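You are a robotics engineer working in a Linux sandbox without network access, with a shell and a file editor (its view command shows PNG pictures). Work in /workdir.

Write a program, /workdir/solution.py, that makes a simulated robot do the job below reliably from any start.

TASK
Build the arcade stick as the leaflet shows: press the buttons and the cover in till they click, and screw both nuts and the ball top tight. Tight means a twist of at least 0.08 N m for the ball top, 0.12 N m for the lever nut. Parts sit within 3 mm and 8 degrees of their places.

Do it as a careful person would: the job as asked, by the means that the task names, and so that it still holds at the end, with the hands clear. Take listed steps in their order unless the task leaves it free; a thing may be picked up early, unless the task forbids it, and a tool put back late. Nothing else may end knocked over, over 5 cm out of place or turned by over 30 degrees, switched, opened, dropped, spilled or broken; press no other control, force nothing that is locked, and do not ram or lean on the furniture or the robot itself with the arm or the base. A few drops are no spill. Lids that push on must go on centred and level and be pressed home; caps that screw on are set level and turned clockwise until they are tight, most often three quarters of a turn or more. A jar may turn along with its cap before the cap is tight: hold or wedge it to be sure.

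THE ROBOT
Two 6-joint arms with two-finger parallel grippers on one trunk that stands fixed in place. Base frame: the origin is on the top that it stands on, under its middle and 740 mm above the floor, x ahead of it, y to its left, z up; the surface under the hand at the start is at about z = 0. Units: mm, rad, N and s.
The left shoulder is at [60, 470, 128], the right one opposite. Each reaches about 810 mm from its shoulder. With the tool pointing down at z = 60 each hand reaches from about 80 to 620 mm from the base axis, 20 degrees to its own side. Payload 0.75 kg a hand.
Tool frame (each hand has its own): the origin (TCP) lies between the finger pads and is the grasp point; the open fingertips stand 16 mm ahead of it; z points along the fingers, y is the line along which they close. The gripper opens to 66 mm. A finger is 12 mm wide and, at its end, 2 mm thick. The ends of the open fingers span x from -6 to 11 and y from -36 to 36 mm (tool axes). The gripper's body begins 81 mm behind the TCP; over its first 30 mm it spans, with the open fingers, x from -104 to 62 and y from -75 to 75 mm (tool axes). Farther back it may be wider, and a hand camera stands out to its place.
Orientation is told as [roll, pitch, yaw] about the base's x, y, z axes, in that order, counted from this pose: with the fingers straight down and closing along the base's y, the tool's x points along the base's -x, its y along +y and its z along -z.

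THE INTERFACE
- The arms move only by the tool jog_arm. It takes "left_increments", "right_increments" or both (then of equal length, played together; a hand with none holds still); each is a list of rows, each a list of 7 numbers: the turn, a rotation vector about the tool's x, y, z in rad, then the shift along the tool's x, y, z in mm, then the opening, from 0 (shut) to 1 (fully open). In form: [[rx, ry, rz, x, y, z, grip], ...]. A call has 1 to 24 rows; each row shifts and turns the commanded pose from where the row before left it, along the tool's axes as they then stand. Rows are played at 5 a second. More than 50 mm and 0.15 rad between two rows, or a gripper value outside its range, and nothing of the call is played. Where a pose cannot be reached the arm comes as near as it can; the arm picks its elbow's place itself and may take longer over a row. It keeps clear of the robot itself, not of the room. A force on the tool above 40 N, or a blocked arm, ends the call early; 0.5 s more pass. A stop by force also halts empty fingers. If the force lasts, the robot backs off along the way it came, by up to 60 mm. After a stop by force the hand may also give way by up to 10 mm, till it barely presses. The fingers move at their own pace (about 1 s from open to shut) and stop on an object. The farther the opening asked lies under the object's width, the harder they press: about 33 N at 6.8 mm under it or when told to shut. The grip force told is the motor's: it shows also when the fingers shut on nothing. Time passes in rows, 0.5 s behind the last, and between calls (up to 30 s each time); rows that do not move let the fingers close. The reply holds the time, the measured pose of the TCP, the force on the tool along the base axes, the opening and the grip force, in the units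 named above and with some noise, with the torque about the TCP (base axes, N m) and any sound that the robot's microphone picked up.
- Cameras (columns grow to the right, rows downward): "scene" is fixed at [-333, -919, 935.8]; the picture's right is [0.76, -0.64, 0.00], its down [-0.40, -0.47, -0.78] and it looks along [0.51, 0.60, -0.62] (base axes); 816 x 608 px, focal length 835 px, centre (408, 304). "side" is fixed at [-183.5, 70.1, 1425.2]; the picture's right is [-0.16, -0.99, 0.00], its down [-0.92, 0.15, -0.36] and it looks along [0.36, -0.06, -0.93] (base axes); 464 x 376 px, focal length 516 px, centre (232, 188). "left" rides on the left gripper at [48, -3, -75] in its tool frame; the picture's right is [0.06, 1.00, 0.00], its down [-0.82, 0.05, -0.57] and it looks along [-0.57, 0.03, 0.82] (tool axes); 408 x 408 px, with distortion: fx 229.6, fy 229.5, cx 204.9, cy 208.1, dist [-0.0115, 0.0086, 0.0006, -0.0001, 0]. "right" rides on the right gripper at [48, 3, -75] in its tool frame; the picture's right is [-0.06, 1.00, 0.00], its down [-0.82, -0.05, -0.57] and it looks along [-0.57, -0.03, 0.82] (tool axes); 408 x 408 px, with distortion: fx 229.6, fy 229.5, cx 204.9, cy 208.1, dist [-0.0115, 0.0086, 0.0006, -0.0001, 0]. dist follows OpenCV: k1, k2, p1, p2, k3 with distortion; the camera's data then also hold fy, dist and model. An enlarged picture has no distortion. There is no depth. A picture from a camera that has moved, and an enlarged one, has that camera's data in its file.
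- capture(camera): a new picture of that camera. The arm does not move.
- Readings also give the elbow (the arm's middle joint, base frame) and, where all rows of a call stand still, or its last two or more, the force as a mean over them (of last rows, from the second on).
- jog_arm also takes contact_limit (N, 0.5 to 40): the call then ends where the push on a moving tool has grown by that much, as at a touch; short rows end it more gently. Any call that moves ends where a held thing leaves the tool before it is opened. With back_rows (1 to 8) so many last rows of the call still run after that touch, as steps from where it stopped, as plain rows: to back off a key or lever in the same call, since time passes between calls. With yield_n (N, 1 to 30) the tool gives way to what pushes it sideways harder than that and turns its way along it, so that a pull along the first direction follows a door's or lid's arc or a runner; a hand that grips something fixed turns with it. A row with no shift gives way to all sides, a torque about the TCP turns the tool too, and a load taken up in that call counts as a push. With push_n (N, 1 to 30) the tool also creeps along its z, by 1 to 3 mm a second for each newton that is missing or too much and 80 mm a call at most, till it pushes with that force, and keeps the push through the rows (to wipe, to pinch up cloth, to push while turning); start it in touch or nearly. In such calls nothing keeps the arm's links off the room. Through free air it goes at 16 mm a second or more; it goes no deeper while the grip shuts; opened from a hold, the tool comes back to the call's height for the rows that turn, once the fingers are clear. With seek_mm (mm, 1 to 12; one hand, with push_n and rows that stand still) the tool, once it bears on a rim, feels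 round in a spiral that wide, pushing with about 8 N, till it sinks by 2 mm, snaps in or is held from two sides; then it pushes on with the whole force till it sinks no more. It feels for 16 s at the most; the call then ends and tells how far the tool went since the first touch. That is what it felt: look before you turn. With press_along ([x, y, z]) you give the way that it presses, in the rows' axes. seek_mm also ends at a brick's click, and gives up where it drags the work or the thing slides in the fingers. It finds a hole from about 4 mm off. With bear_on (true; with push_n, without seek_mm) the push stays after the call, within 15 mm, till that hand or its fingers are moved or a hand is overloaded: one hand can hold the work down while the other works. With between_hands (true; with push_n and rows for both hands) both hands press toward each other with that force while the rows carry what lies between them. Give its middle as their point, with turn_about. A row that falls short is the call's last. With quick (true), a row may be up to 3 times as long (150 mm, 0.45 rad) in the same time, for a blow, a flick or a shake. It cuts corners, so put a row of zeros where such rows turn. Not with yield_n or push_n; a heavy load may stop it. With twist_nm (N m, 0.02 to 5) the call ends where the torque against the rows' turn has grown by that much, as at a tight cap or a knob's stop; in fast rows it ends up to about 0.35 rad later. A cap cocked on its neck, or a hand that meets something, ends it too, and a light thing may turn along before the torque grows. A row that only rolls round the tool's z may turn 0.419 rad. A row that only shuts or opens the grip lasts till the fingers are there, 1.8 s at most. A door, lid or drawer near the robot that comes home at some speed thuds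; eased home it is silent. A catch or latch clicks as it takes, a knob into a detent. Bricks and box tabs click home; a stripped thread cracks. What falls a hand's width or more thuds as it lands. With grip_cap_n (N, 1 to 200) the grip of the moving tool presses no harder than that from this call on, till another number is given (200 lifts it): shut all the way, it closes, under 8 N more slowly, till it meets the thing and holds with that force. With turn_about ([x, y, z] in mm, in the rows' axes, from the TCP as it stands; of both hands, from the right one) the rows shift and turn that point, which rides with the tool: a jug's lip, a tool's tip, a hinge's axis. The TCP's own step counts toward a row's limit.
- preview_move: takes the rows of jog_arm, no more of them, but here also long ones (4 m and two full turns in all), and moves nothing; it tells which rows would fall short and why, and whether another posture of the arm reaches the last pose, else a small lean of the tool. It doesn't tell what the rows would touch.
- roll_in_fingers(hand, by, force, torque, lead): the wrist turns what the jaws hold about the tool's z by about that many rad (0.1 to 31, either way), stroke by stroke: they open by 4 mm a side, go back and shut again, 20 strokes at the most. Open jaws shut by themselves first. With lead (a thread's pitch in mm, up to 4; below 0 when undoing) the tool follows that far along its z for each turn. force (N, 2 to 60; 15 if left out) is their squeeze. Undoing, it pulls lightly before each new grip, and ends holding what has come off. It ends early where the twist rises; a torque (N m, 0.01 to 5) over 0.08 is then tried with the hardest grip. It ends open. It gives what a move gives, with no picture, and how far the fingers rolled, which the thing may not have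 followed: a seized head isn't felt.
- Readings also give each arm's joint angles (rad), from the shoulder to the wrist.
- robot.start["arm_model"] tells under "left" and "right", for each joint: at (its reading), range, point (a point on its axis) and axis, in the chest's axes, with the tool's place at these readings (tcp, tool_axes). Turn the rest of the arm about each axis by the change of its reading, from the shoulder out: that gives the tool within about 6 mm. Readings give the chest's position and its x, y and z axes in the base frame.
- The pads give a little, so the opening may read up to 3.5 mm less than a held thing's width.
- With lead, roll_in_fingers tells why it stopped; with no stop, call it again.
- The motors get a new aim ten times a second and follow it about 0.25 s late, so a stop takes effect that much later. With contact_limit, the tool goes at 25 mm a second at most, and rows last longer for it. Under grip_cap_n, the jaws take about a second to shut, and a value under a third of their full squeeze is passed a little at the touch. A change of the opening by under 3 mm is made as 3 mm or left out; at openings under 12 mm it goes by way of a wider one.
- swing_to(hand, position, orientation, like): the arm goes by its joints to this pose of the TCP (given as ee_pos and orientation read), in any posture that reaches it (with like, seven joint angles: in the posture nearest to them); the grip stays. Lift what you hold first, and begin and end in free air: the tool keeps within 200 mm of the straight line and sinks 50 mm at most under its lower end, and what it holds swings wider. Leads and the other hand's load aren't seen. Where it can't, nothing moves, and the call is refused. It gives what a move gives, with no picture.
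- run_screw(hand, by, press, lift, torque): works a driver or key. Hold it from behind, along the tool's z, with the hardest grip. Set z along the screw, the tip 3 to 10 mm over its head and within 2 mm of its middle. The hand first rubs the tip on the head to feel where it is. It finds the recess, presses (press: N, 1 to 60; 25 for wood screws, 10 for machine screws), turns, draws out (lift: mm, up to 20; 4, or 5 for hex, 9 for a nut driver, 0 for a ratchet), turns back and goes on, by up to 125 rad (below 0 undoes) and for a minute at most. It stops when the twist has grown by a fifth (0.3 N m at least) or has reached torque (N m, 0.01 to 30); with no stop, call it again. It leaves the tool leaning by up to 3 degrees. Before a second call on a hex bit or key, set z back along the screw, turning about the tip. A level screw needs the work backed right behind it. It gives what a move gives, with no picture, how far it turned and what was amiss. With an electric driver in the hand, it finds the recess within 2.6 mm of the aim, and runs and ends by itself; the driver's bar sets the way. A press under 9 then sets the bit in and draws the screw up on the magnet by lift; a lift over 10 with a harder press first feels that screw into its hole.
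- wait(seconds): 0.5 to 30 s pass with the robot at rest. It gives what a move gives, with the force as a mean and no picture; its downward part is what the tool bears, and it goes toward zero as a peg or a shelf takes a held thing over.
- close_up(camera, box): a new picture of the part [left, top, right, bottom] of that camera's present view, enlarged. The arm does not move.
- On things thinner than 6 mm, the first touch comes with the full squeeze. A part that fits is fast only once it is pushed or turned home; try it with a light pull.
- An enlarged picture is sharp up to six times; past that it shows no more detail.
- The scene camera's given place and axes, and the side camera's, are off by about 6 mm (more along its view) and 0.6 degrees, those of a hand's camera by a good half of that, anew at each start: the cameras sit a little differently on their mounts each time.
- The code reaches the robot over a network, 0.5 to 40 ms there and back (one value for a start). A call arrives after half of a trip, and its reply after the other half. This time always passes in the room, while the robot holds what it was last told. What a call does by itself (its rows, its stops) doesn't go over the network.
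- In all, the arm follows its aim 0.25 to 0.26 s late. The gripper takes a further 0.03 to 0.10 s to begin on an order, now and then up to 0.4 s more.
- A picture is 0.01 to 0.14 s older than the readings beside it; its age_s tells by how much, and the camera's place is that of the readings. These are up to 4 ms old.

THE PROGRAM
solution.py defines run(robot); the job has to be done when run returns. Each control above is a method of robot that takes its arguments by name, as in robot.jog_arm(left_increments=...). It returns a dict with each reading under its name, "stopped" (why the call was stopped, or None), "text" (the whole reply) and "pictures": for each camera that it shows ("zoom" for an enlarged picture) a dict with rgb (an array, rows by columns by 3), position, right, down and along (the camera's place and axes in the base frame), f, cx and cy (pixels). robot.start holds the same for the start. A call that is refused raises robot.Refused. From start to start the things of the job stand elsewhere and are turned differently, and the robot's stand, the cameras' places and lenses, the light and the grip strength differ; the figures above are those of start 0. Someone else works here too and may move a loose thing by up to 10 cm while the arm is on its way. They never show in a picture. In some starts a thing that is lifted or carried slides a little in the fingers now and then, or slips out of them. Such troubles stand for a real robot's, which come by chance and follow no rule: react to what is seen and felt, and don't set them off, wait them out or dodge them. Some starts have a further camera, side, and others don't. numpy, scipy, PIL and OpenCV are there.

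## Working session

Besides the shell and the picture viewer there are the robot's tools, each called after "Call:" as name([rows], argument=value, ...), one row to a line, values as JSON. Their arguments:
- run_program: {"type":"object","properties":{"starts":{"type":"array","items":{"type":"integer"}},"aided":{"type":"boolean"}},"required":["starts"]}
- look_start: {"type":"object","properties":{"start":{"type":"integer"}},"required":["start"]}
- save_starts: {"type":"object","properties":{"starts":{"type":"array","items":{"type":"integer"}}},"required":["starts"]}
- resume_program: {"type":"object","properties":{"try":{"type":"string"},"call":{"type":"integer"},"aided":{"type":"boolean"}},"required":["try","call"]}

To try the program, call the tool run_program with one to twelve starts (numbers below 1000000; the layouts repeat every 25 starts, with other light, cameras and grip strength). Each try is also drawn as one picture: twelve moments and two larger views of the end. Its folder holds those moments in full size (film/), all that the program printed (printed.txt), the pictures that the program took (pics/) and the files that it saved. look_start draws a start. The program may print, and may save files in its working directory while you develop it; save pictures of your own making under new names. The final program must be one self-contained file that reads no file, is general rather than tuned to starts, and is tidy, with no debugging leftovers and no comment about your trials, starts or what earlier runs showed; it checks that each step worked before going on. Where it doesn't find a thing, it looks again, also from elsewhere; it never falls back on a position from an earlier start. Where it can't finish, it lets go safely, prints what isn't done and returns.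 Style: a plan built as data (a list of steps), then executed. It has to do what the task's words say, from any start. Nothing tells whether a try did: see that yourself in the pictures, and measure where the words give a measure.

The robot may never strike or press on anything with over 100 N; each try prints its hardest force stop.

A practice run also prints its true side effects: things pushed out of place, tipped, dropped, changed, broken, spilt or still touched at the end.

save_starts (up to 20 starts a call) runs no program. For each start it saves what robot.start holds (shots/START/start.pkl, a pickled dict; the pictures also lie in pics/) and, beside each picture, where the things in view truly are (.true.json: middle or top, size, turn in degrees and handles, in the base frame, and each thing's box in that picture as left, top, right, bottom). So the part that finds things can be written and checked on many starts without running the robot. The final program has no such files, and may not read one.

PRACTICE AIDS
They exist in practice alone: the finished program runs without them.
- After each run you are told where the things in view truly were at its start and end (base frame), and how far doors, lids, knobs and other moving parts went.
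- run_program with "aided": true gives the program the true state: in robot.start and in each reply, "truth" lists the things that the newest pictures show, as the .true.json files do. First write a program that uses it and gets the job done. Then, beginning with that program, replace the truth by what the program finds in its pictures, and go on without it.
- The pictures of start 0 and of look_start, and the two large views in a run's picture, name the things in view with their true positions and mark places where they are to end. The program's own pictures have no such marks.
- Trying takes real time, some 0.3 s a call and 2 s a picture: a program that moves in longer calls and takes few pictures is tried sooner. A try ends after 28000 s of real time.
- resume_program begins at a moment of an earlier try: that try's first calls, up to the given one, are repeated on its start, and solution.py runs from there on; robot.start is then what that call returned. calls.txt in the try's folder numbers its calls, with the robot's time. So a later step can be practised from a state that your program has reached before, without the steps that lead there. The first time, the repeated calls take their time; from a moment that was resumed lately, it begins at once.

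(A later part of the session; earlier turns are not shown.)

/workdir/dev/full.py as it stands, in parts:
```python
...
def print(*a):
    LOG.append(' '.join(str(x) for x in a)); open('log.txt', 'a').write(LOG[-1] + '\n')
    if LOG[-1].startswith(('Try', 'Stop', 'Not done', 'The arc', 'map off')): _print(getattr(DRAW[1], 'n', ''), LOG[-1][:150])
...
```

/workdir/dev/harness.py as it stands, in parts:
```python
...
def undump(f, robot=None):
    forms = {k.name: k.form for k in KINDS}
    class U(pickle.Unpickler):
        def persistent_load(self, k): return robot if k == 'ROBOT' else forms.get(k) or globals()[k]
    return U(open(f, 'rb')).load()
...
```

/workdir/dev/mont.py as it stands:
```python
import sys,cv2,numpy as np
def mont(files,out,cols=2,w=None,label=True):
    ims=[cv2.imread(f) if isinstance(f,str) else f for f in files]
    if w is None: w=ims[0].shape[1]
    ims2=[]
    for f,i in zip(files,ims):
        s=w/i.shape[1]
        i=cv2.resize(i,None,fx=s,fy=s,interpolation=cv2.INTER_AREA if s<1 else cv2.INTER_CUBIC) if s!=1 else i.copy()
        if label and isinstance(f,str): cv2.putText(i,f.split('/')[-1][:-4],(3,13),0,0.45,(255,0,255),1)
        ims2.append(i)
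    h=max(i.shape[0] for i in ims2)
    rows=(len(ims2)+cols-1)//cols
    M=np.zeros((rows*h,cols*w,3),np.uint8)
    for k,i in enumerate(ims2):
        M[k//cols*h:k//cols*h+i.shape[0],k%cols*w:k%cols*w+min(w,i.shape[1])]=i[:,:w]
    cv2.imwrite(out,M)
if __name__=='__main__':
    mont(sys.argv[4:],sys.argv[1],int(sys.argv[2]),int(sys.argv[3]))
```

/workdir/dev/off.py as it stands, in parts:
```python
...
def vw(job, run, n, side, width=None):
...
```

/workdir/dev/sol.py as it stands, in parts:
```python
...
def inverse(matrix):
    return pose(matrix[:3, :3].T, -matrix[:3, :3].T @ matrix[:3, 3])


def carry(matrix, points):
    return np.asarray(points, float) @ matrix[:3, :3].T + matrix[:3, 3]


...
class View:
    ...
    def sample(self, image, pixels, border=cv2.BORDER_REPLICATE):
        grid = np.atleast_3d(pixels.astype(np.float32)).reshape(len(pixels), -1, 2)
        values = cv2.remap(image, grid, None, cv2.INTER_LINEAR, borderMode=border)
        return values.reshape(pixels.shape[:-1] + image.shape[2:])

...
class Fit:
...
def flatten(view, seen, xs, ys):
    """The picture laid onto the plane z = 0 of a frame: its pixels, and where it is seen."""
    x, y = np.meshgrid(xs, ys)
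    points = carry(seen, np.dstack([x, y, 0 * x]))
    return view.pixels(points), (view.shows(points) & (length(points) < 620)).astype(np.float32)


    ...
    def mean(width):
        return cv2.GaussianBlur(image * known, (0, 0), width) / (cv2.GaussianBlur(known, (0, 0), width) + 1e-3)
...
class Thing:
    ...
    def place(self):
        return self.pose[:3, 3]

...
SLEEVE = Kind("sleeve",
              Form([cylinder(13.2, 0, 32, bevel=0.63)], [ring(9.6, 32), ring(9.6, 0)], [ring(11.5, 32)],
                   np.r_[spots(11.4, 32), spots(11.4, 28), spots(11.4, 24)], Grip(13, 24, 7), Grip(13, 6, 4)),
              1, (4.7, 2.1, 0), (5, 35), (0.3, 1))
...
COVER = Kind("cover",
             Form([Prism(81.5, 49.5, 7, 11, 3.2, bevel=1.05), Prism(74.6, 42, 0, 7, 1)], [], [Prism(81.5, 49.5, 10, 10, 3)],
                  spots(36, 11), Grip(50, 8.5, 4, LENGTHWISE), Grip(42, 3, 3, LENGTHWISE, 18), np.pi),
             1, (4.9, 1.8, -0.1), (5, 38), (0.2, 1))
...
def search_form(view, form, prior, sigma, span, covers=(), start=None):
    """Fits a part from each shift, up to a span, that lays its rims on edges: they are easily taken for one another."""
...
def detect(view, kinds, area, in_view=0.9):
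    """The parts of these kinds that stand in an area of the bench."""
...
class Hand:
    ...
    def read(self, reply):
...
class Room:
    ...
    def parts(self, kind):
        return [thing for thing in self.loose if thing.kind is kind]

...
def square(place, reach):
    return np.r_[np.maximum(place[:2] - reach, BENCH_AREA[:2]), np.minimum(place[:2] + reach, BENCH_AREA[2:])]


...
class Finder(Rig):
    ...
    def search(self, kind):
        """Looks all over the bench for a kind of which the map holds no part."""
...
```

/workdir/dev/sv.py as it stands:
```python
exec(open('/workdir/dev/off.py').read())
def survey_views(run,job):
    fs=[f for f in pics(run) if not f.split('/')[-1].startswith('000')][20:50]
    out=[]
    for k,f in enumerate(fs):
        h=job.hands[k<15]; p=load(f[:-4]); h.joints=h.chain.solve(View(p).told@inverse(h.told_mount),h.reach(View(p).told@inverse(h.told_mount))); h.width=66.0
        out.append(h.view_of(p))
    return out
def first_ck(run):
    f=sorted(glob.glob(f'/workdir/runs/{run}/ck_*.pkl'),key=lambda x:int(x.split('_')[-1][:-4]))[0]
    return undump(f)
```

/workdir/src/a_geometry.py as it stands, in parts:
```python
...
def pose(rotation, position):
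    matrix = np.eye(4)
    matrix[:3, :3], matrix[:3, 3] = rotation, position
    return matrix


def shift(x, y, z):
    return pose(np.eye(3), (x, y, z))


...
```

View /workdir/v/a.png

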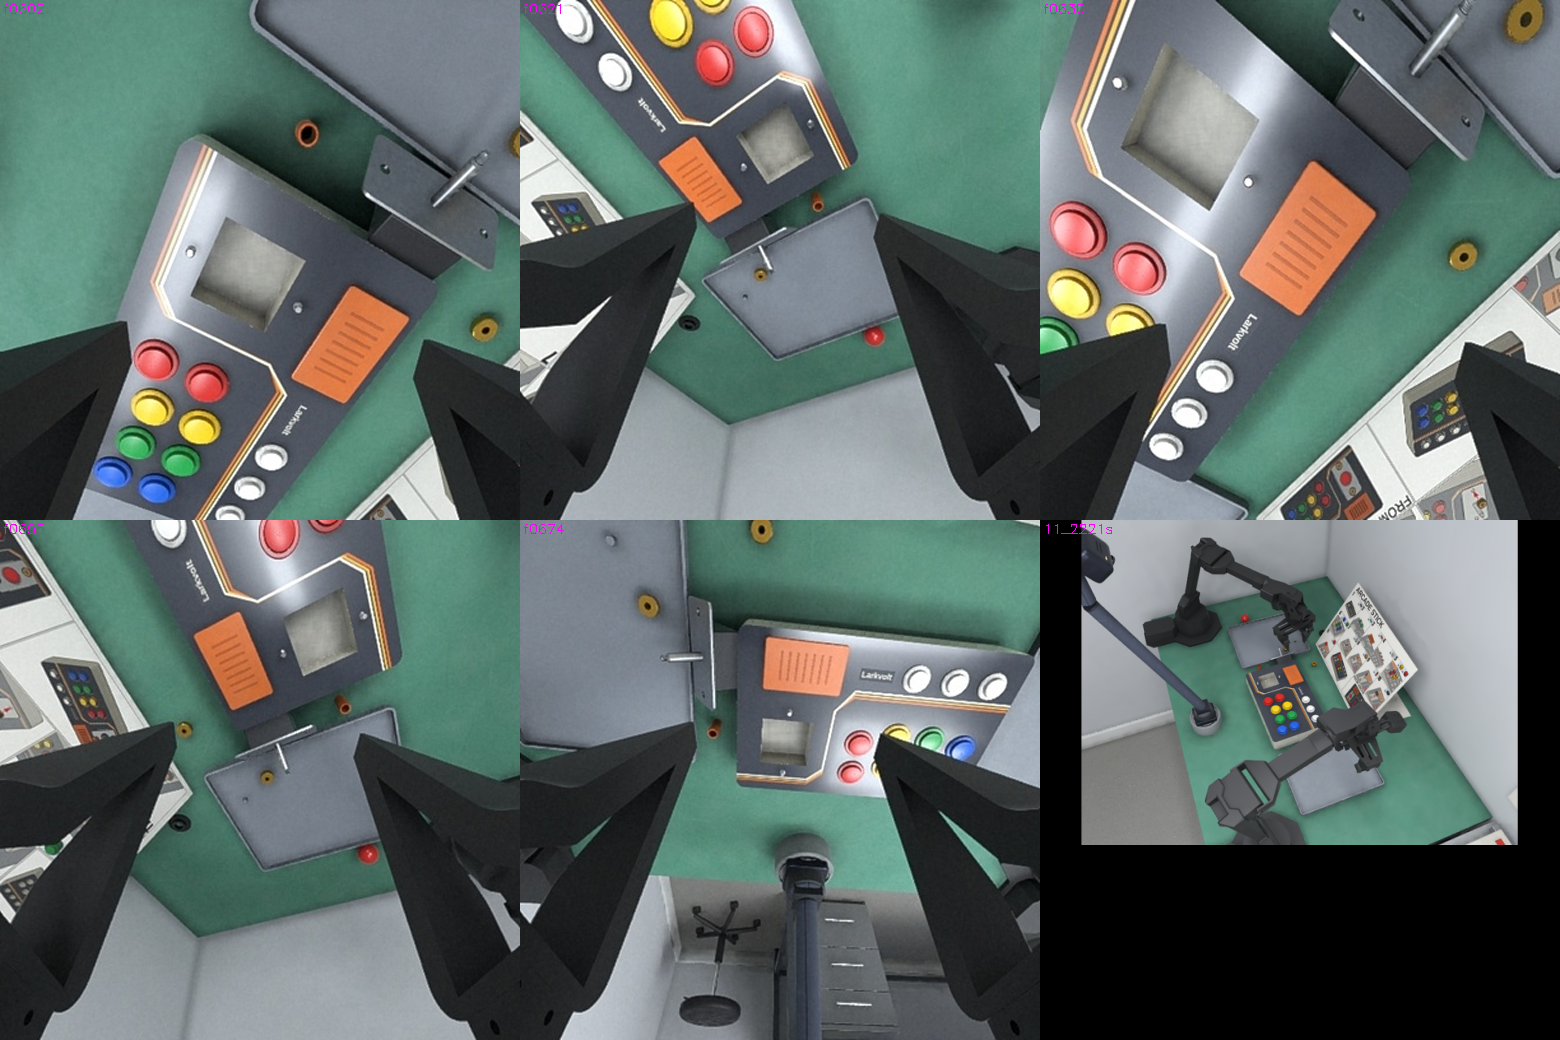

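View /workdir/v/b.png

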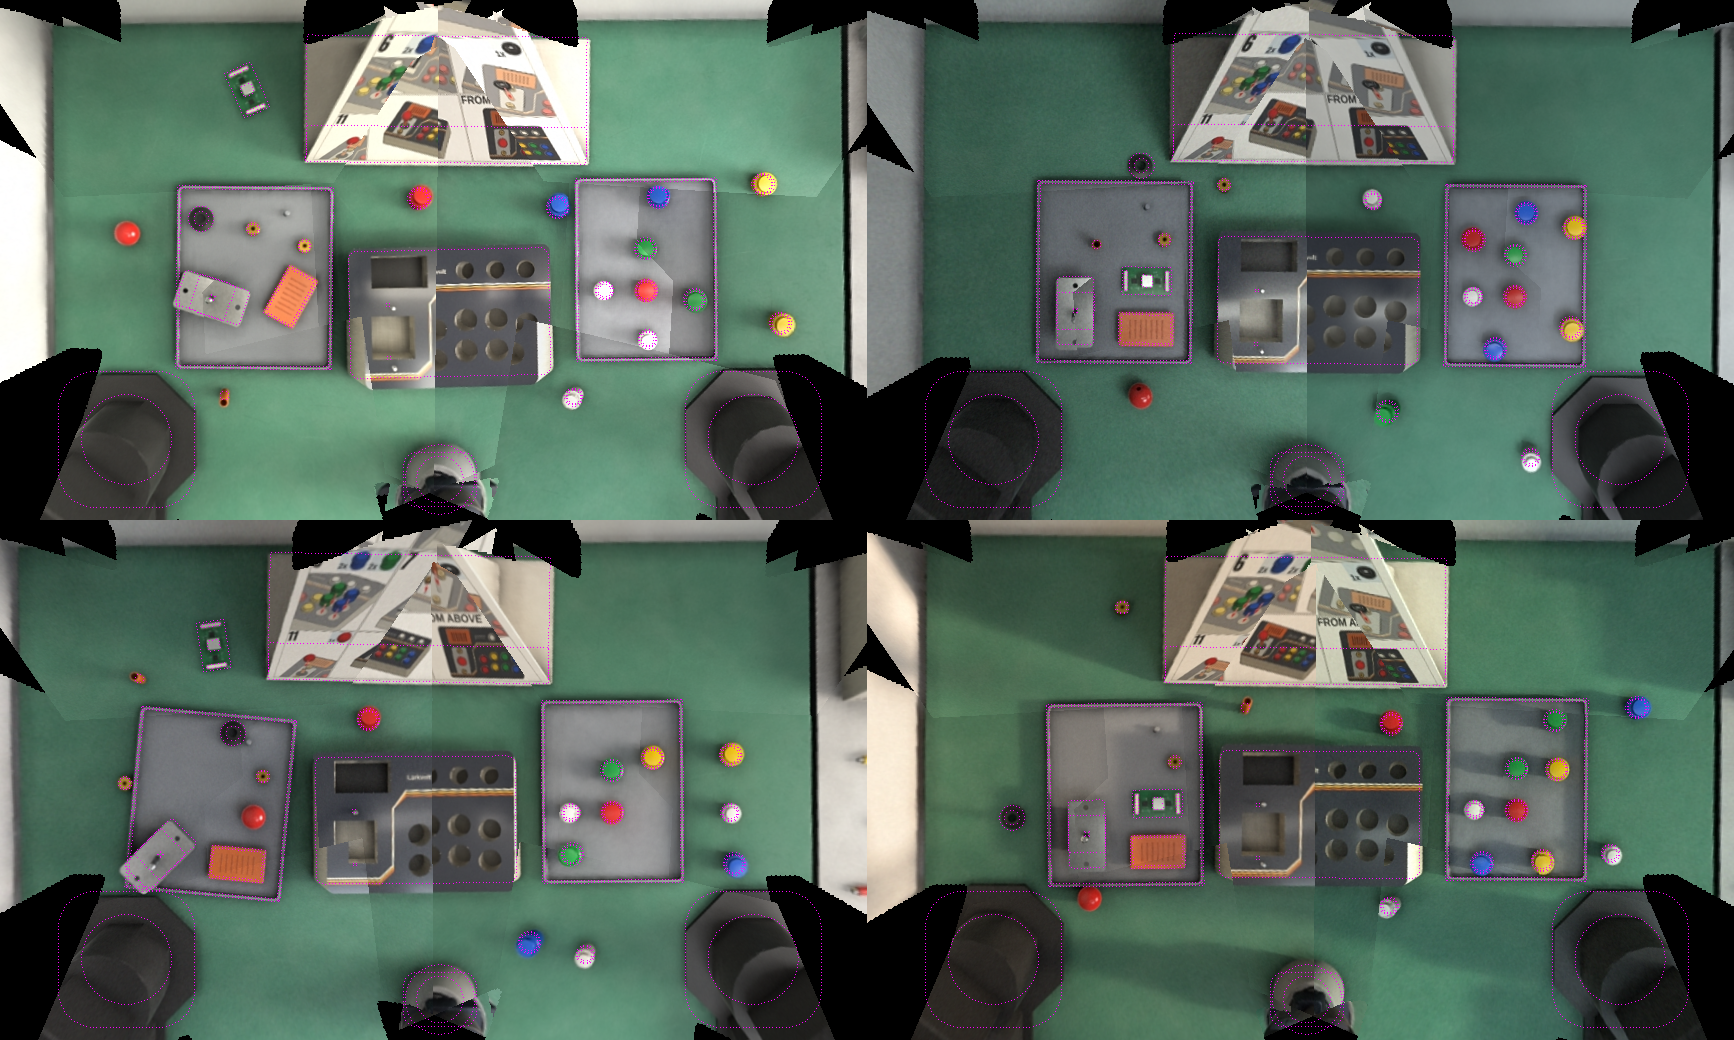

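```bash
cd /workdir/runs/041_start135; python3 ../../dev/mont.py ../../v/b.png 3 520 o0335.jpg o0341.jpg o0345.jpg o0352.jpg o0386.jpg o0346.jpg; sed -n '340,346p' trace.txt | cut -c1-170
```

```text
[0.0+1.0s c=533.5] 340 jog_arm right rows=1 p=[188.0, -422.8, 26.9] F=[1.3, 1.4, -0.7] w=31.9 g=33.3 stop=None ["right joints allow a turn about the tool's z of: [0.524, 
[0.0+0.4s c=None] 341 close_up {'camera': 'right', 'box': [84, 10, 324, 250]}
[0.8+3.4s c=536.3] 342 jog_arm right rows=7 p=[187.3, -422.9, 70.2] F=[0.8, 0.7, -4.4] w=31.9 g=32.6 stop=None ["right joints allow a turn about the tool's z of: [0.873, 
[0.6+7.9s c=542.0] 343 jog_arm right rows=24 p=[275.6, -196.4, 92.8] F=[-2.2, -3.8, -0.5] w=31.9 g=33.0 stop=None ["right joints allow a turn about the tool's z of: [4.01
[0.0+4.4s c=545.5] 344 jog_arm right rows=15 p=[208.8, -5.3, 107.2] F=[-0.9, -6.3, -0.3] w=31.9 g=33.5 stop=None ["right joints allow a turn about the tool's z of: [4.887
[0.0+0.7s c=None] 345 close_up {'camera': 'right', 'box': [84, 10, 324, 250]}
[0.9+1.6s c=None] 346 capture {'camera': 'right'}
```

View /workdir/v/b.png

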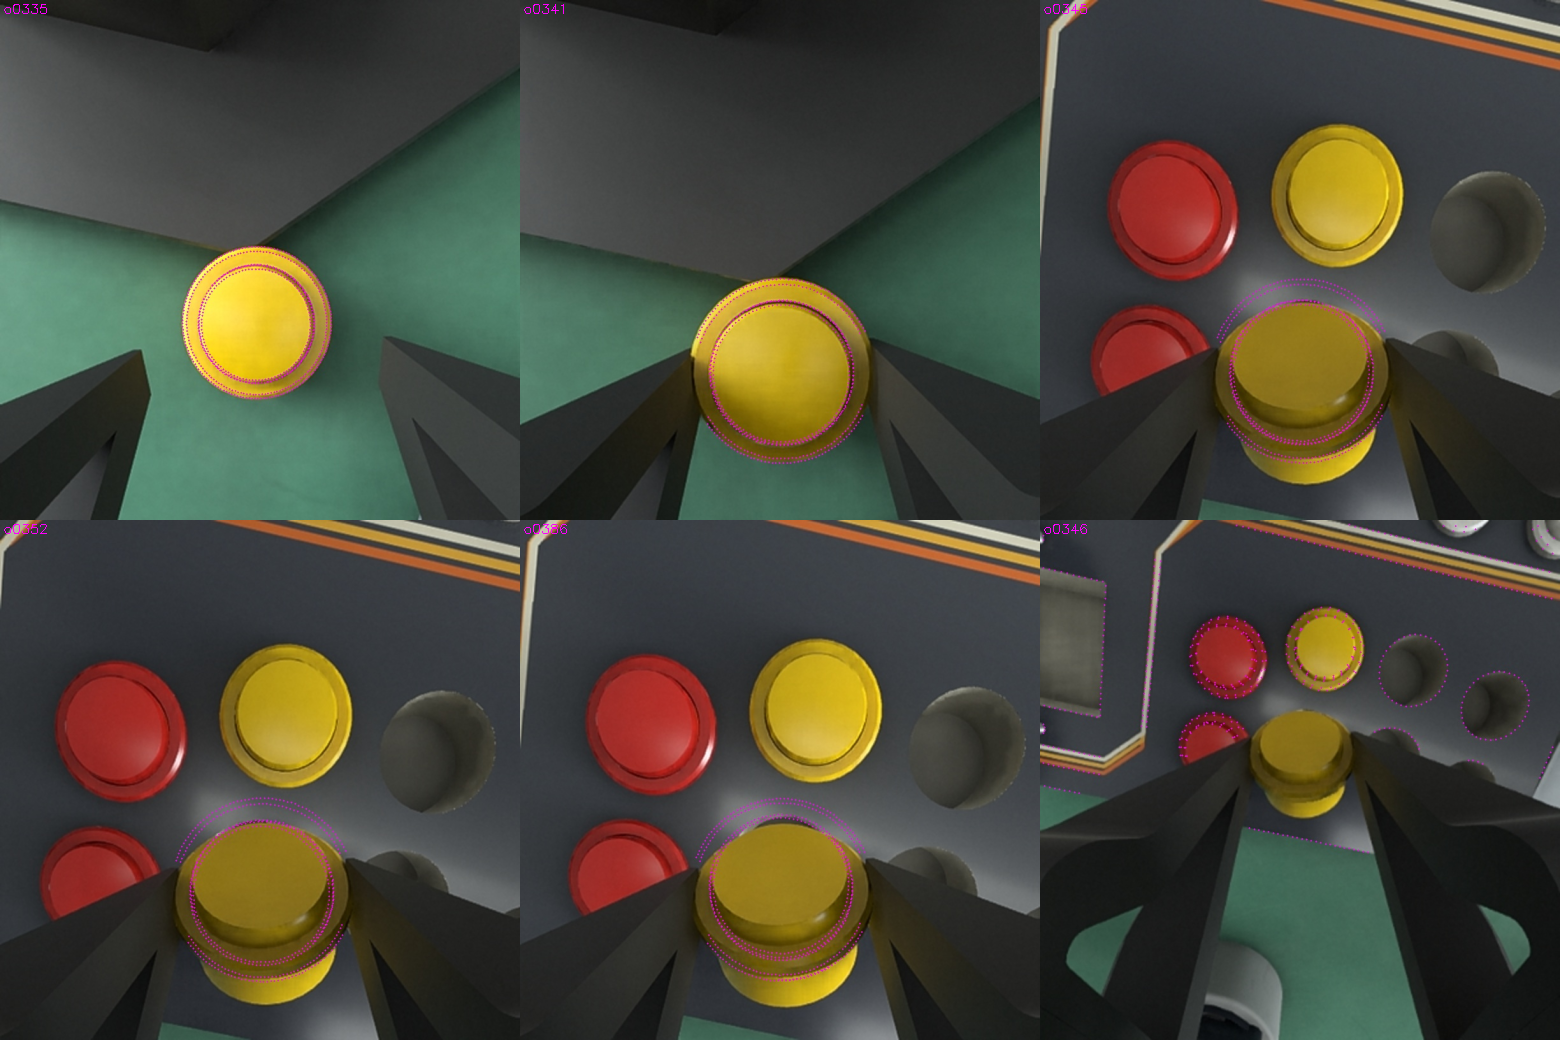

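```bash
cd /workdir; sed -n '/== step 1 /,/== step 2 /p' runs/041_start118/log.txt | grep -v "tipped\|  case\|off \|locate" | cut -c1-130; echo; sed -n '/== step 17 /,/== step 18 /p' runs/041_start120/log.txt | grep -v "tipped\|  case\|off \|locate" | cut -c1-130;  sed -n '/== step 1 /,/== step 2 /p' runs/041_start115/log.txt | cut -c1-130 | head -12
```

```text
== step 1 cover
106   grasp left [489.85 353.07   0.  ] 1.29 62 0.0 True
108     raw [ 0.02  0.05 -0.1   0.05  0.06  0.14] 144 302
110     raw [-0.2   1.08  0.24  0.19  0.05  0.05] 162 301
114   width 48.7 [-0.03  1.36 -0.78] [0.7, -0.1, 6.0]
115     in hand [ 0.89  1.87  0.63  2.07  0.29 -0.13] 169 259 w 48.7
115   held [ 3.22  1.87 19.08]
119     in hand [ 0.01  0.06 -0.03 -0.02  0.01  0.07] 155 259 w 48.7
119   held [ 3.22  1.93 19.1 ]
125   down 3.0 [-0.53 -1.12  4.77] [0.0, 1.9, 12.5]
130   seated [ 1.92 -0.6   1.07 -0.04  0.01  0.5 ] 108 303 True
Trying again: the cover is not on its seat
[ck 130] trouble
134   leads [] [array([333.32,  54.32,  64.  ])]
141   examined cover [333.32  54.32  64.  ] 0.82 [333.99  47.    49.9 ] 1.13 True
141   grasp left [333.99  47.    49.9 ] 5.83 62 0.0 True
144     raw [ 0.48 -0.27  0.76  0.36 -1.41 -0.28] 160 302
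146     raw [ 0.    0.27 -0.44  0.45  0.15 -0.  ] 197 301
151   width 48.7 [-0.72  0.62 -2.51] [0.8, -1.9, 0.0]
152     in hand [-0.34 -0.24  0.42 -0.02  0.04 -0.14] 189 257 w 48.7
152   held [ 2.47  0.24 17.57]
156     in hand [ 0.05  0.33  0.77 -0.02 -0.01  0.23] 162 243 w 48.7
156   held [ 2.45 -0.08 16.96]
160   down 3.0 [-0.16  1.17  6.16] [-1.2, 2.7, 10.2]
163     in hand [ 0.1  -0.39  1.24  0.01  0.04  0.07] 143 226 w 48.7
163   held [ 2.47  0.29 15.87]
171   down 3.0 [-0.48  0.02  7.48] [-0.8, 1.3, 13.9]
174     in hand [ 0.08 -0.07  0.12 -0.    0.03  0.  ] 138 218 w 48.7
174   held [ 2.52  0.36 15.81]
178   down 3.0 [0.43 0.55 8.57] [-2.0, 4.2, 8.1]
181     in hand [-0.1   0.41  0.32  0.   -0.01  0.01] 144 213 w 48.7
181   held [ 2.39 -0.03 15.55]
185   down 3.0 [-0.1   1.11  7.38] [-1.4, 1.9, 10.8]
188     in hand [ 0.09 -0.27  0.06  0.    0.03 -0.05] 131 216 w 48.7
188   held [ 2.46  0.23 15.52]
192   down 3.0 [0.9  0.43 7.61] [-2.4, 0.4, 14.1]
195     in hand [ 0.02  0.59 -0.02 -0.    0.03  0.08] 130 214 w 48.7
195   held [ 2.48 -0.34 15.55]
199   down 3.0 [-0.8   2.96  7.74] [-2.6, 3.1, 19.0]
Trying again: the cover does not go onto its seat
[ck 200] trouble
204     in hand [-0.05  0.05 -0.08  0.    0.04  0.04] 129 215 w 48.7
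204   held [ 2.44 -0.39 15.59]
215   examined cover [283.84 258.73  11.54] 0.82 [283.62 258.81   3.31] 0.58 True
215   grasp left [283.62 258.81   4.  ] 1.28 62 0.0 True
217     raw [ 0.01  0.   -0.01 -0.04 -0.1  -0.02] 168 297
219     raw [-0.19 -0.   -0.36 -0.14 -0.18  0.05] 204 301
221   width 48.7 [ 0.37 -0.87 -1.06] [0.2, -1.0, 13.1]
222     in hand [-0.21  0.01 -0.08 -0.03 -0.02 -0.02] 193 258 w 48.7
222   held [ 4.03 -0.02 19.5 ]
226     in hand [ 0.03 -0.05  0.36  0.    0.02  0.06] 192 257 w 48.7
226   held [ 4.    0.04 19.24]
236   down 3.0 [0.12 0.51 3.93] [1.5, -2.5, 7.1]
241   seated [ 0.17 -0.04  2.75 -0.   -0.05 -0.22] 212 301 True
245   push 9 [-1.2   1.1   0.46] [4.0, -7.2, 18.8] 0
246   push 15 [-1.39  1.11  0.25] [6.3, -9.4, 22.1] 0
247   push 21 [-1.58  1.42 -0.67] [6.7, -9.8, 23.4] 1
[ck 248] step 1 done, 347 s real, clock 403.4
== step 2 white button

== step 17 dust disc
751   grasp left [194.14 464.53   0.  ] 4.02 34 12.0 True
754     raw [ 0.01  0.    0.41 -0.08  0.   -0.  ] 268 306
756     raw [-0.41 -0.04  0.1   0.01  0.07  0.  ] 370 396
758   width 19.4 [-1.48  0.33 -0.64] [1.1, 0.9, 4.2]
759     in hand [-0.24  0.03 -0.36 -0.   -0.    0.  ] 269 279 w 19.4
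759   held [ 0.7   0.03 20.22]
Trying again: the dust disc has slipped out
[ck 761] trouble
765   leads [array([287.85, 356.33,   8.5 ])] [array([286.59, 359.19,  14.  ]), array([258.37, 182.04,  14.  ])]
774   examined dust disc [287.85 356.33   8.5 ] 0.84 [287.48 356.48   3.65] 0.04 True
775   grasp left [287.48 356.48   4.  ] 1.04 34 0.0 True
778     raw [-0.02  0.03  0.22 -0.02 -0.01  0.  ] 360 420
780     raw [-0.15  0.32 -0.23 -0.05 -0.1  -0.  ] 384 416
782   width 20.5 [-0.44  0.32 -0.16] [1.2, 0.9, 7.7]
783     in hand [-0.05  0.13 -0.17 -0.    0.   -0.  ] 279 301 w 20.5
783   held [ 2.98  0.02 19.99]
787     in hand [ 0.02 -0.05 -0.04 -0.02 -0.01 -0.  ] 246 301 w 20.5
787   held [ 2.95  0.02 19.99]
791   down 32.0 [ 0.03  0.14 32.08] [-0.3, -0.8, 2.5]
792   down 24.0 [ 0.51 -0.04 22.42] [-0.4, -1.9, 1.7]
793   down 16.0 [ 0.12 -0.42 15.71] [-1.5, -0.7, 2.8]
794   down 8.0 [ 0.02 -1.32 14.66] [-1.1, 2.4, 18.4]
797     in hand [ 0.08 -0.03  0.09 -0.03 -0.03  0.  ] 221 297 w 20.3
797   held [ 2.88  0.07 19.93]
801   down 32.0 [ 0.27 -0.56 30.7 ] [0.7, -0.6, 1.3]
802   down 24.0 [-0.24 -0.55 23.41] [0.0, -1.2, 2.0]
803   down 16.0 [-0.15 -0.33 14.89] [-0.1, -0.2, 2.3]
804   down 8.0 [-0.06 -0.53 12.76] [-2.8, 3.5, 14.5]
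807     in hand [ 0.    0.05  0.28 -0.02 -0.03 -0.  ] 211 298 w 20.3
807   held [ 2.85  0.11 19.81]
817   down 32.0 [-0.74  0.36 30.39] [-0.1, 0.6, 1.4]
818   down 24.0 [ 0.14  0.67 27.77] [-1.6, 1.8, 12.9]
821     in hand [-0.04  0.05  0.01 -0.   -0.03  0.  ] 247 298 w 20.3
821   held [ 2.9   0.1  19.82]
825   down 32.0 [-0.64  0.19 28.83] [-1.3, 1.5, 1.1]
826   down 24.0 [-0.35  0.19 24.6 ] [-1.4, -0.1, 5.4]
827   down 16.0 [-0.56 -1.01 22.85] [-2.9, 3.0, 20.4]
830     in hand [-0.35  0.52  0.39  5.69  3.12 -0.  ] 266 299 w 20.3
830   held [ 3.44  0.07 19.62]
838   down 32.0 [ 0.87  1.1  32.03] [-0.5, -0.8, 9.5]
839   down 24.0 [ 1.07  0.21 31.63] [0.6, 1.2, 19.9]
842     in hand [-0.1   0.15  0.38 -0.03 -0.03  0.  ] 259 298 w 20.2
842   held [ 3.46  0.07 19.48]
854   down 32.0 [-0.06  0.47 32.03] [-0.4, -0.3, 6.3]
855   down 24.0 [ 0.03  0.07 31.86] [0.1, 0.7, 20.0]
Trying again: the dust disc does not go onto its seat
[ck 856] trouble
860     in hand [-0.07  0.09  0.22 -0.05 -0.03  0.  ] 234 299 w 20.2
860   held [ 3.47  0.07 19.41]
871   examined dust disc [320.66 241.18  10.02] 0.88 [321.46 241.4    3.84] 0.11 True
871   grasp left [321.46 241.4    4.  ] 1.01 34 0.0 True
874     raw [ 0.02  0.01  0.26 -0.07 -0.01  0.  ] 383 418
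876     raw [ 0.08  0.42 -0.26 -0.09  0.08 -0.  ] 366 415
878   width 20.0 [-0.07  0.71 -0.4 ] [1.6, -0.9, 10.6]
879     in hand [-0.    0.    0.01 -0.02  0.02 -0.  ] 277 296 w 20.0
879   held [ 2.87 -0.01 19.6 ]
883     in hand [-0.04 -0.04 -0.06 -0.02  0.01 -0.  ] 242 296 w 20.0
883   held [ 2.83 -0.01 19.61]
887   down 32.0 [ 0.12 -0.9  30.25] [-0.6, -0.1, 2.5]
888   down 24.0 [ 0.02 -1.4  28.32] [-1.5, 0.2, 16.5]
891     in hand [-0.2  -0.55  0.11 -4.22  1.84  0.12] 244 292 w 19.8
891   held [ 2.34  0.23 19.44]
899   down 32.0 [-0.01 -0.11 29.23] [0.8, -1.0, 0.2]
900   down 24.0 [-0.11 -0.1  23.2 ] [0.7, -1.2, 1.7]
901   down 16.0 [-0.23  0.22 15.11] [0.4, -1.4, 2.6]
902   down 8.0 [ 0.27 -0.68 13.29] [-3.3, 4.0, 16.7]
905     in hand [-0.05 -0.05  0.02 -0.02  0.01 -0.  ] 230 291 w 19.8
905   held [ 2.27  0.23 19.41]
909   down 32.0 [-0.09 -0.   30.33] [0.0, -0.3, 2.2]
910   down 24.0 [ 0.1   0.01 23.53] [-0.8, 0.6, 1.9]
911   down 16.0 [-0.42  0.52 15.73] [1.3, 0.2, 1.1]
912   down 8.0 [-0.02  0.22 13.31] [-3.5, 4.9, 18.4]
915     in hand [-0.02 -0.01 -0.   -0.02  0.02 -0.  ] 227 291 w 19.8
915   held [ 2.25  0.22 19.41]
919   down 32.0 [-0.28 -1.06 31.42] [-0.1, -2.3, 3.1]
920   down 24.0 [-0.1  -1.24 23.52] [1.1, -3.5, 2.9]
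921   down 16.0 [-0.11 -1.33 15.82] [0.2, -3.9, 3.4]
922   down 8.0 [ 0.17 -0.83 10.59] [-1.5, 0.5, 6.7]
925     in hand [ 0.08  0.09 -0.44  0.02 -0.02  0.  ] 195 289 w 19.5
925   held [ 2.4   0.23 19.71]
937   down 32.0 [-0.4   0.66 30.  ] [0.8, -0.7, 2.1]
938   down 24.0 [ 0.3  -0.53 22.88] [0.1, -0.1, 2.6]
939   down 16.0 [-0.22  0.39 14.99] [-0.5, -0.6, 2.1]
940   down 8.0 [-0.22  0.1   7.29] [0.9, -0.6, 2.1]
941   down 0.0 [0.65 0.11 0.28] [0.0, 0.0, 7.9]
946   seated [ 0.25 -1.35  0.5   0.02  0.02 -0.  ] 270 353 True
[ck 946] step 17 done, 609 s real, clock 1516.9
== step 18 ball top
== step 1 cover
106   grasp left [209.93 248.6    4.  ] 1.3 62 0.0 True
108     raw [ 0.02  0.01 -0.22  0.   -0.22  0.02] 180 301
110     raw [-0.94  2.85 -0.51  0.02  0.    0.72] 46 301
Trying again: the cover has moved
[ck 110] trouble
114   leads [array([255.43, 227.82,   9.5 ])] [array([255.17, 233.01,  14.  ])]
123     located [(283, np.float64(0.59), 178), (154, np.float64(0.52), 157), (225, np.float64(0.56), 177), (-228, np.float64(0.05)
123     locate time 10.96
123   examined cover [255.43 227.82   9.5 ] 0.86 [255.56 227.29   3.61] 0.29 True
123   grasp left [255.56 227.29   4.  ] 1.21 62 0.0 True
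125     raw [ 0.01 -0.    0.28  0.01  0.06  0.01] 177 301
```

```bash
cd /workdir; cat > /tmp/a.py <<'E'
exec(open('/workdir/dev/sv.py').read())
import re
for r in sorted(glob.glob('runs/04[01]_start*')):
    try: job=first_ck(r[5:])
    except Exception as e: continue
    for t in job.room.parts(SLEEVE):
        if t.place[2]>0: print(r, carry(inverse(job.room.trays[0].pose),t.place))
S={}
for r in sorted(glob.glob('runs/041_start*')):
    for l in open(r+'/log.txt'):
        if l.startswith('== step'): k=' '.join(l.split()[3:])
        m=re.search(r'in hand \[.*\] (\d+) (\d+)',l)
        if m: S.setdefault(k,[]).append(int(m[1])/max(1,int(m[2])))
for k,v in S.items(): print(k,len(v),np.percentile(v,[0,5,25,50,100]))
E
python3 /tmp/a.py
```

```text
runs/040_start101 [40.74 29.34  4.  ]
runs/040_start109 [122.83 -33.97   4.  ]
runs/040_start110 [119.94  37.92   4.  ]
runs/041_start120 [53.18 52.55  4.  ]
runs/041_start126 [40.51 28.63  4.  ]
runs/041_start135 [120.47  38.02   4.  ]
encoder board 27 [0.78 0.79 0.83 0.85 0.89]
cover 36 [0.6  0.6  0.65 0.72 0.78]
white button 73 [0.53 0.62 0.66 0.69 0.89]
red button 51 [0.66 0.7  0.73 0.76 0.85]
yellow button 64 [0.37 0.38 0.68 0.71 0.81]
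green button 45 [0.66 0.7  0.75 0.79 0.89]
blue button 46 [0.68 0.71 0.74 0.78 0.85]
lever unit 22 [0.58 0.58 0.66 0.69 0.82]
nut 40 [0.72 0.81 0.86 0.88 0.91]
sleeve 23 [0.68 0.76 0.78 0.82 0.9 ]
dust disc 38 [0.67 0.7  0.78 0.84 0.96]
ball top 22 [0.84 0.92 0.95 0.97 1.  ]
```

```bash
cd /workdir/runs/041_start118; python3 ../../dev/mont.py ../../v/b.png 3 600 o0115.jpg o0152.jpg o0156.jpg o0163.jpg o0195.jpg o0226.jpg; cd /workdir; cat > dev/aims.py <<'E'
import sys,glob,re,collections
S=collections.defaultdict(list)
for r in sorted(glob.glob(f'/workdir/runs/{sys.argv[1]}_start*')):
    t=open(r+'/log.txt').read()
    for b in t.split('== step')[1:]:
        k=' '.join(b.split('\n')[0].split()[1:])
        S[k].append(len(re.findall(r'off .*\n\d+ +(?:down|touch)',b)))
for k,v in S.items(): print(k,''.join(str(min(x,9)) for x in v))
E
python3 dev/aims.py 041
```

```text
encoder board 111111111211
cover 113111811111
white button 111111111111121111111111111111111111
red button 111111111111111114111111
yellow button 111121111111222114121226
green button 1111111111111111211111
blue button 1111211111111111112111
lever unit 12111111101
nut 11111111111111111111
sleeve 1111114111
dust disc 1411111391
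ball top 1111111111
```

View /workdir/v/b.png

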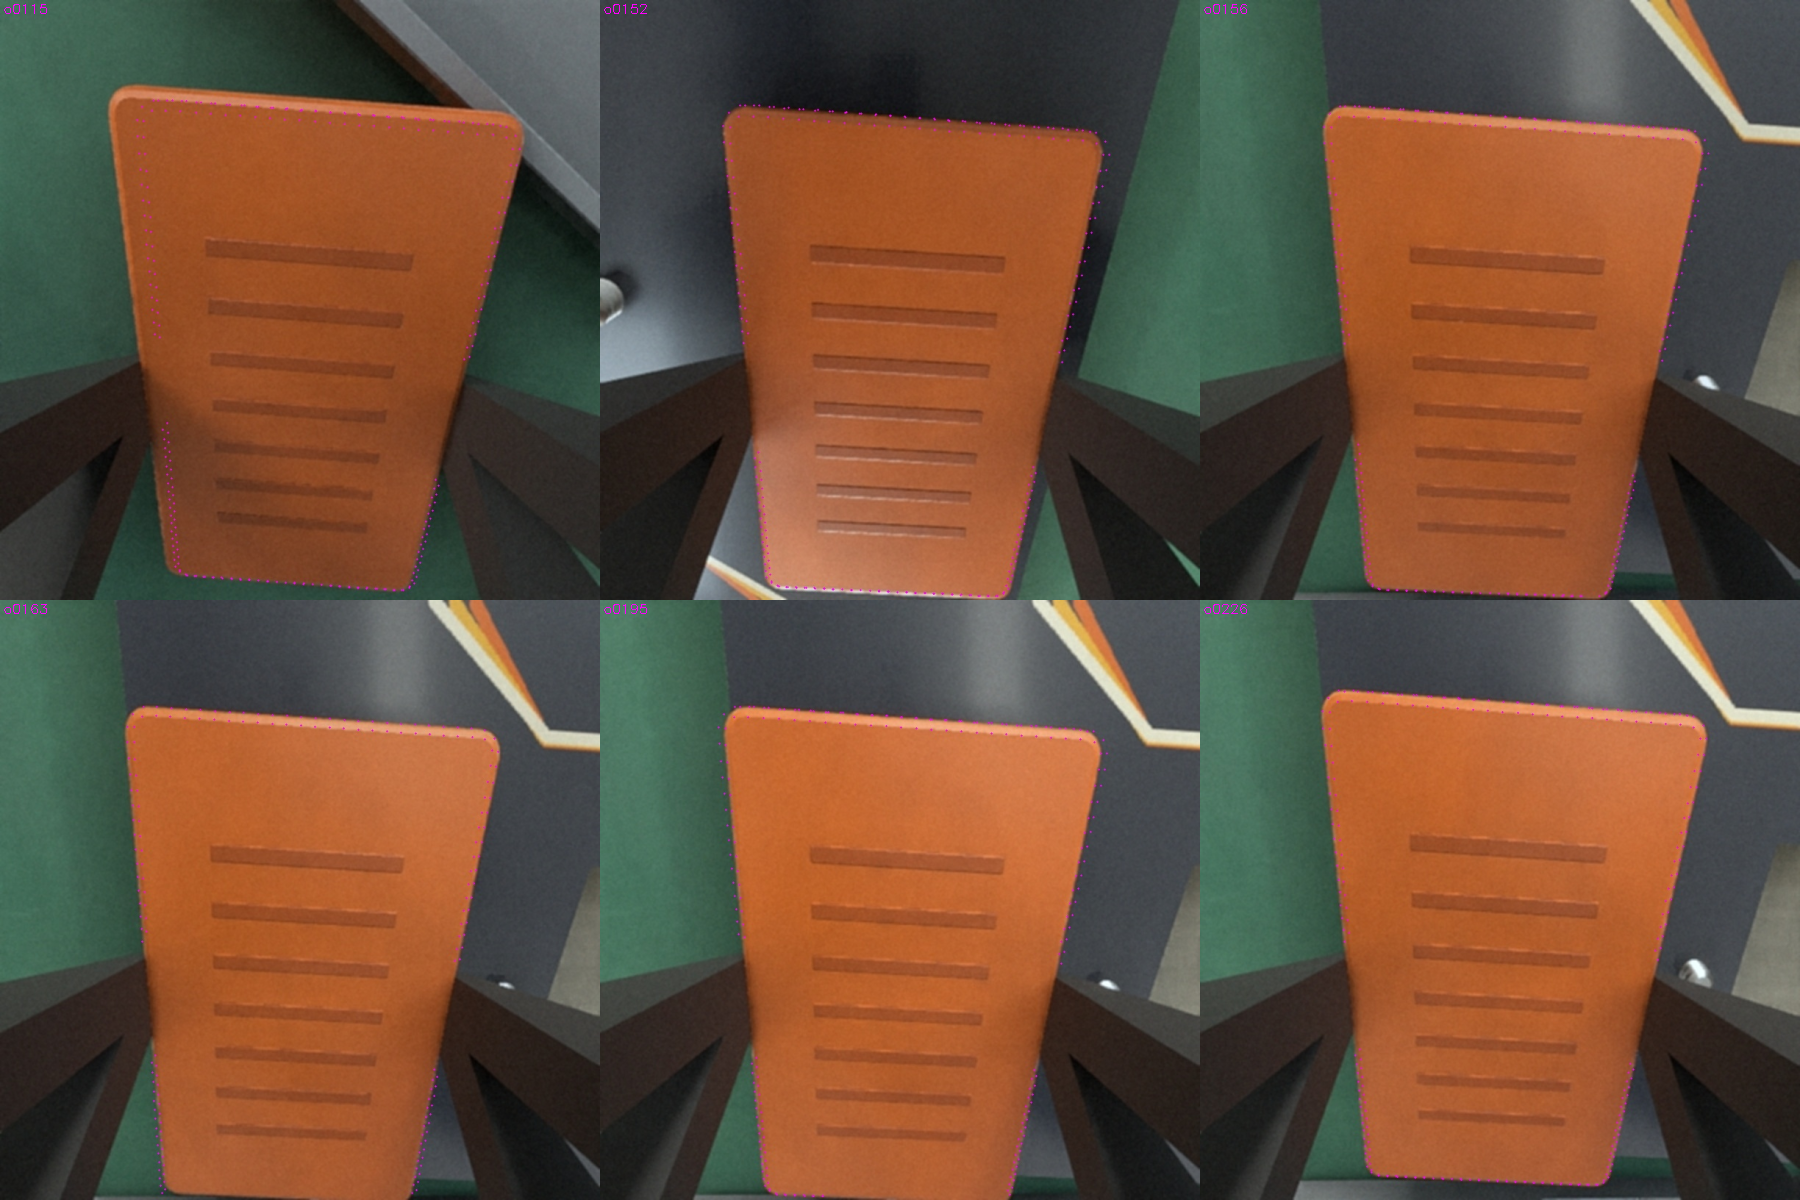

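```bash
cd /workdir; cat > /tmp/a.py <<'E'
exec(open('/workdir/dev/off.py').read())
import re
ims=[]
for run in ('041_start118','041_start112','041_start116','041_start117'):
    log=open(f'runs/{run}/log.txt').read().split('== step 1 cover')[1].split('== step')[0]
    ns=[int(n) for n in re.findall(r'(\d+) +raw',log)][-2:]
    job=undump(sorted(glob.glob(f'runs/{run}/ck_*.pkl'),key=lambda x:int(x.split('_')[-1][:-4]))[0])
    for n in ns:
        v=vw(job,run,n,0)
        ts=detect(v,[COVER],square((v.pose@shift(0,0,130))[:3,3],160),0.5)
        if not ts: continue
        t=max(ts,key=lambda t:t.score); seen=inverse(v.pose)@t.pose
        seen=search_form(v,COVER.form,seen,(4,4,1,.003,.003,.05),2).seen
        xs,ys=np.arange(-45,45.01,.1),np.arange(-30,30.01,.1)
        px,_=flatten(v,seen@shift(0,0,11),xs,ys); im=v.sample(v.rgb,px); ims.append(im[:,:,::-1])
        g=v.sample(v.tones,px)[...,0]
        p=g[200:400].mean(0); d=np.gradient(p); pk=[i for i in range(100,800) if abs(d[i])>0.006 and abs(d[i])==np.abs(d[i-5:i+6]).max()]
        print(run,n,(v.pose@seen)[2,3].round(1),np.round(xs[pk],1))
        c=[i for i in range(440,460)]; q=g[:,c].mean(1)-g[:,[i+40 for i in c]].mean(1); d=np.gradient(cv2.GaussianBlur(q,(0,0),3)[:,0]); print('   y',ys[100+d[100:500].argmin()],ys[100+d[100:500].argmax()])
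cv2.imwrite('v/a.png',cv2.resize(np.vstack([np.hstack(ims[:2]),np.hstack(ims[2:4])]),None,fx=.7,fy=.7))
E
python3 /tmp/a.py; sed -n '/^class Prism/,/^class Sphere/p' src/a_geometry.py
```

```text
041_start118 217 4.0 [-25.7 -24.7 -23.4 -22.5 -16.7 -14.6  -9.7  -8.8  -6.6  -0.8   1.3   7.1   9.3  15.   17.2  23.   25.2]
   y -13.999999999999773 13.900000000000624
041_start118 219 3.6 [-25.7 -24.8 -22.6 -16.8 -14.6  -8.8  -6.6  -0.9   1.3   7.1   9.3  15.   17.2  22.9  25.2]
   y -14.099999999999774 13.900000000000624
041_start112 108 4.2 [-24.8 -22.5 -16.8 -14.6  -8.9  -6.7  -0.9   1.3   7.    9.2  14.9  17.2  22.9  25.1]
   y -13.999999999999773 14.000000000000625
041_start112 110 3.8 [-24.8 -22.6 -16.9 -14.6  -8.9  -6.7  -1.    1.3   7.    9.2  14.9  17.2  22.9  25.1]
   y -13.999999999999773 14.000000000000625
041_start116 111 4.1 [-25.4 -24.5 -22.3 -16.6 -14.4  -8.6  -6.4  -0.7   1.5   7.2   9.5  15.2  17.4  23.1  25.3]
   y -14.099999999999774 13.800000000000622
041_start116 113 3.5 [-24.8 -23.2 -22.5 -16.8 -14.5  -8.8  -6.6  -0.9   1.4   7.1   9.3  15.1  17.3  23.   25.2]
   y -14.199999999999775 13.900000000000624
041_start117 108 4.1 [-24.6 -22.3 -16.6 -14.4  -8.7  -6.5  -0.8   1.5   7.2   9.4  15.1  17.3  23.   25.3]
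   y -14.099999999999774 13.900000000000624
041_start117 110 3.5 [-24.8 -22.5 -16.8 -14.6  -8.9  -6.6  -0.9   1.3   7.    9.3  15.   17.2  22.9  25.2]
   y -13.999999999999773 14.000000000000625
class Prism:
    """An upright box with rounded corners; a cylinder where the rounding takes the whole width."""
    wide: float
    deep: float
    low: float
    high: float
    rounding: float = 0.0
    x: float = 0.0
    y: float = 0.0
    bevel: float = 0.0      # of the upper edge

    @property
    def extent(self):
        return np.hypot(abs(self.x) + self.wide / 2, abs(self.y) + self.deep / 2)

    def distance(self, points):
        dx = np.abs(points[..., 0] - self.x) - self.wide / 2 + self.rounding
        dy = np.abs(points[..., 1] - self.y) - self.deep / 2 + self.rounding
        side = np.hypot(np.maximum(dx, 0), np.maximum(dy, 0)) + np.minimum(np.maximum(dx, dy), 0) - self.rounding
        cap = np.maximum(self.low - points[..., 2], points[..., 2] - self.high)
        apart = np.hypot(np.maximum(side, 0), np.maximum(cap, 0)) + np.minimum(np.maximum(side, cap), 0)
        return np.maximum(apart, (side + points[..., 2] - self.high + self.bevel) / np.sqrt(2)) if self.bevel else apart

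    def rim(self, z, step, inset=0.0):
        """Rows of point and tangent round the prism at a height, counterclockwise."""
        a, b, r = self.wide / 2 - self.rounding, self.deep / 2 - self.rounding, self.rounding - inset
        rows = []
        for k, (x, y) in enumerate(((a, b), (-a, b), (-a, -b), (a, -b))):
            t = (k + spread(r * np.pi / 2, step)) * np.pi / 2
            rows.append(np.c_[x + r * np.cos(t), y + r * np.sin(t), 0 * t, -np.sin(t), np.cos(t), 0 * t])
            out = np.array([-np.sin(k * np.pi / 2), np.cos(k * np.pi / 2), 0]) * r
            end = (-x, y, 0) if k % 2 == 0 else (x, -y, 0)
            rows.append(stroke(out + (x, y, 0), out + end, step))
        return np.vstack(rows) + (self.x, self.y, z, 0, 0, 0)

    def edges(self, eye, step):
        rows = [self.rim(self.high, step, self.bevel)]
        if self.bevel:
            rows.append(self.rim(self.high - self.bevel, step))
        if self.high > self.low:
            rows.append(self.rim(self.low, step))
            fine = self.rim(0.0, 0.25)
            facing = np.cross(fine[:, 3:], UP) @ eye > (np.cross(fine[:, 3:], UP) * fine[:, :3]).sum(1)
            for x, y in fine[facing != np.roll(facing, 1), :2]:
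                rows.append(stroke((x, y, self.low), (x, y, self.high - self.bevel), step))
        return np.vstack(rows)


@dataclass
class Sphere:
```

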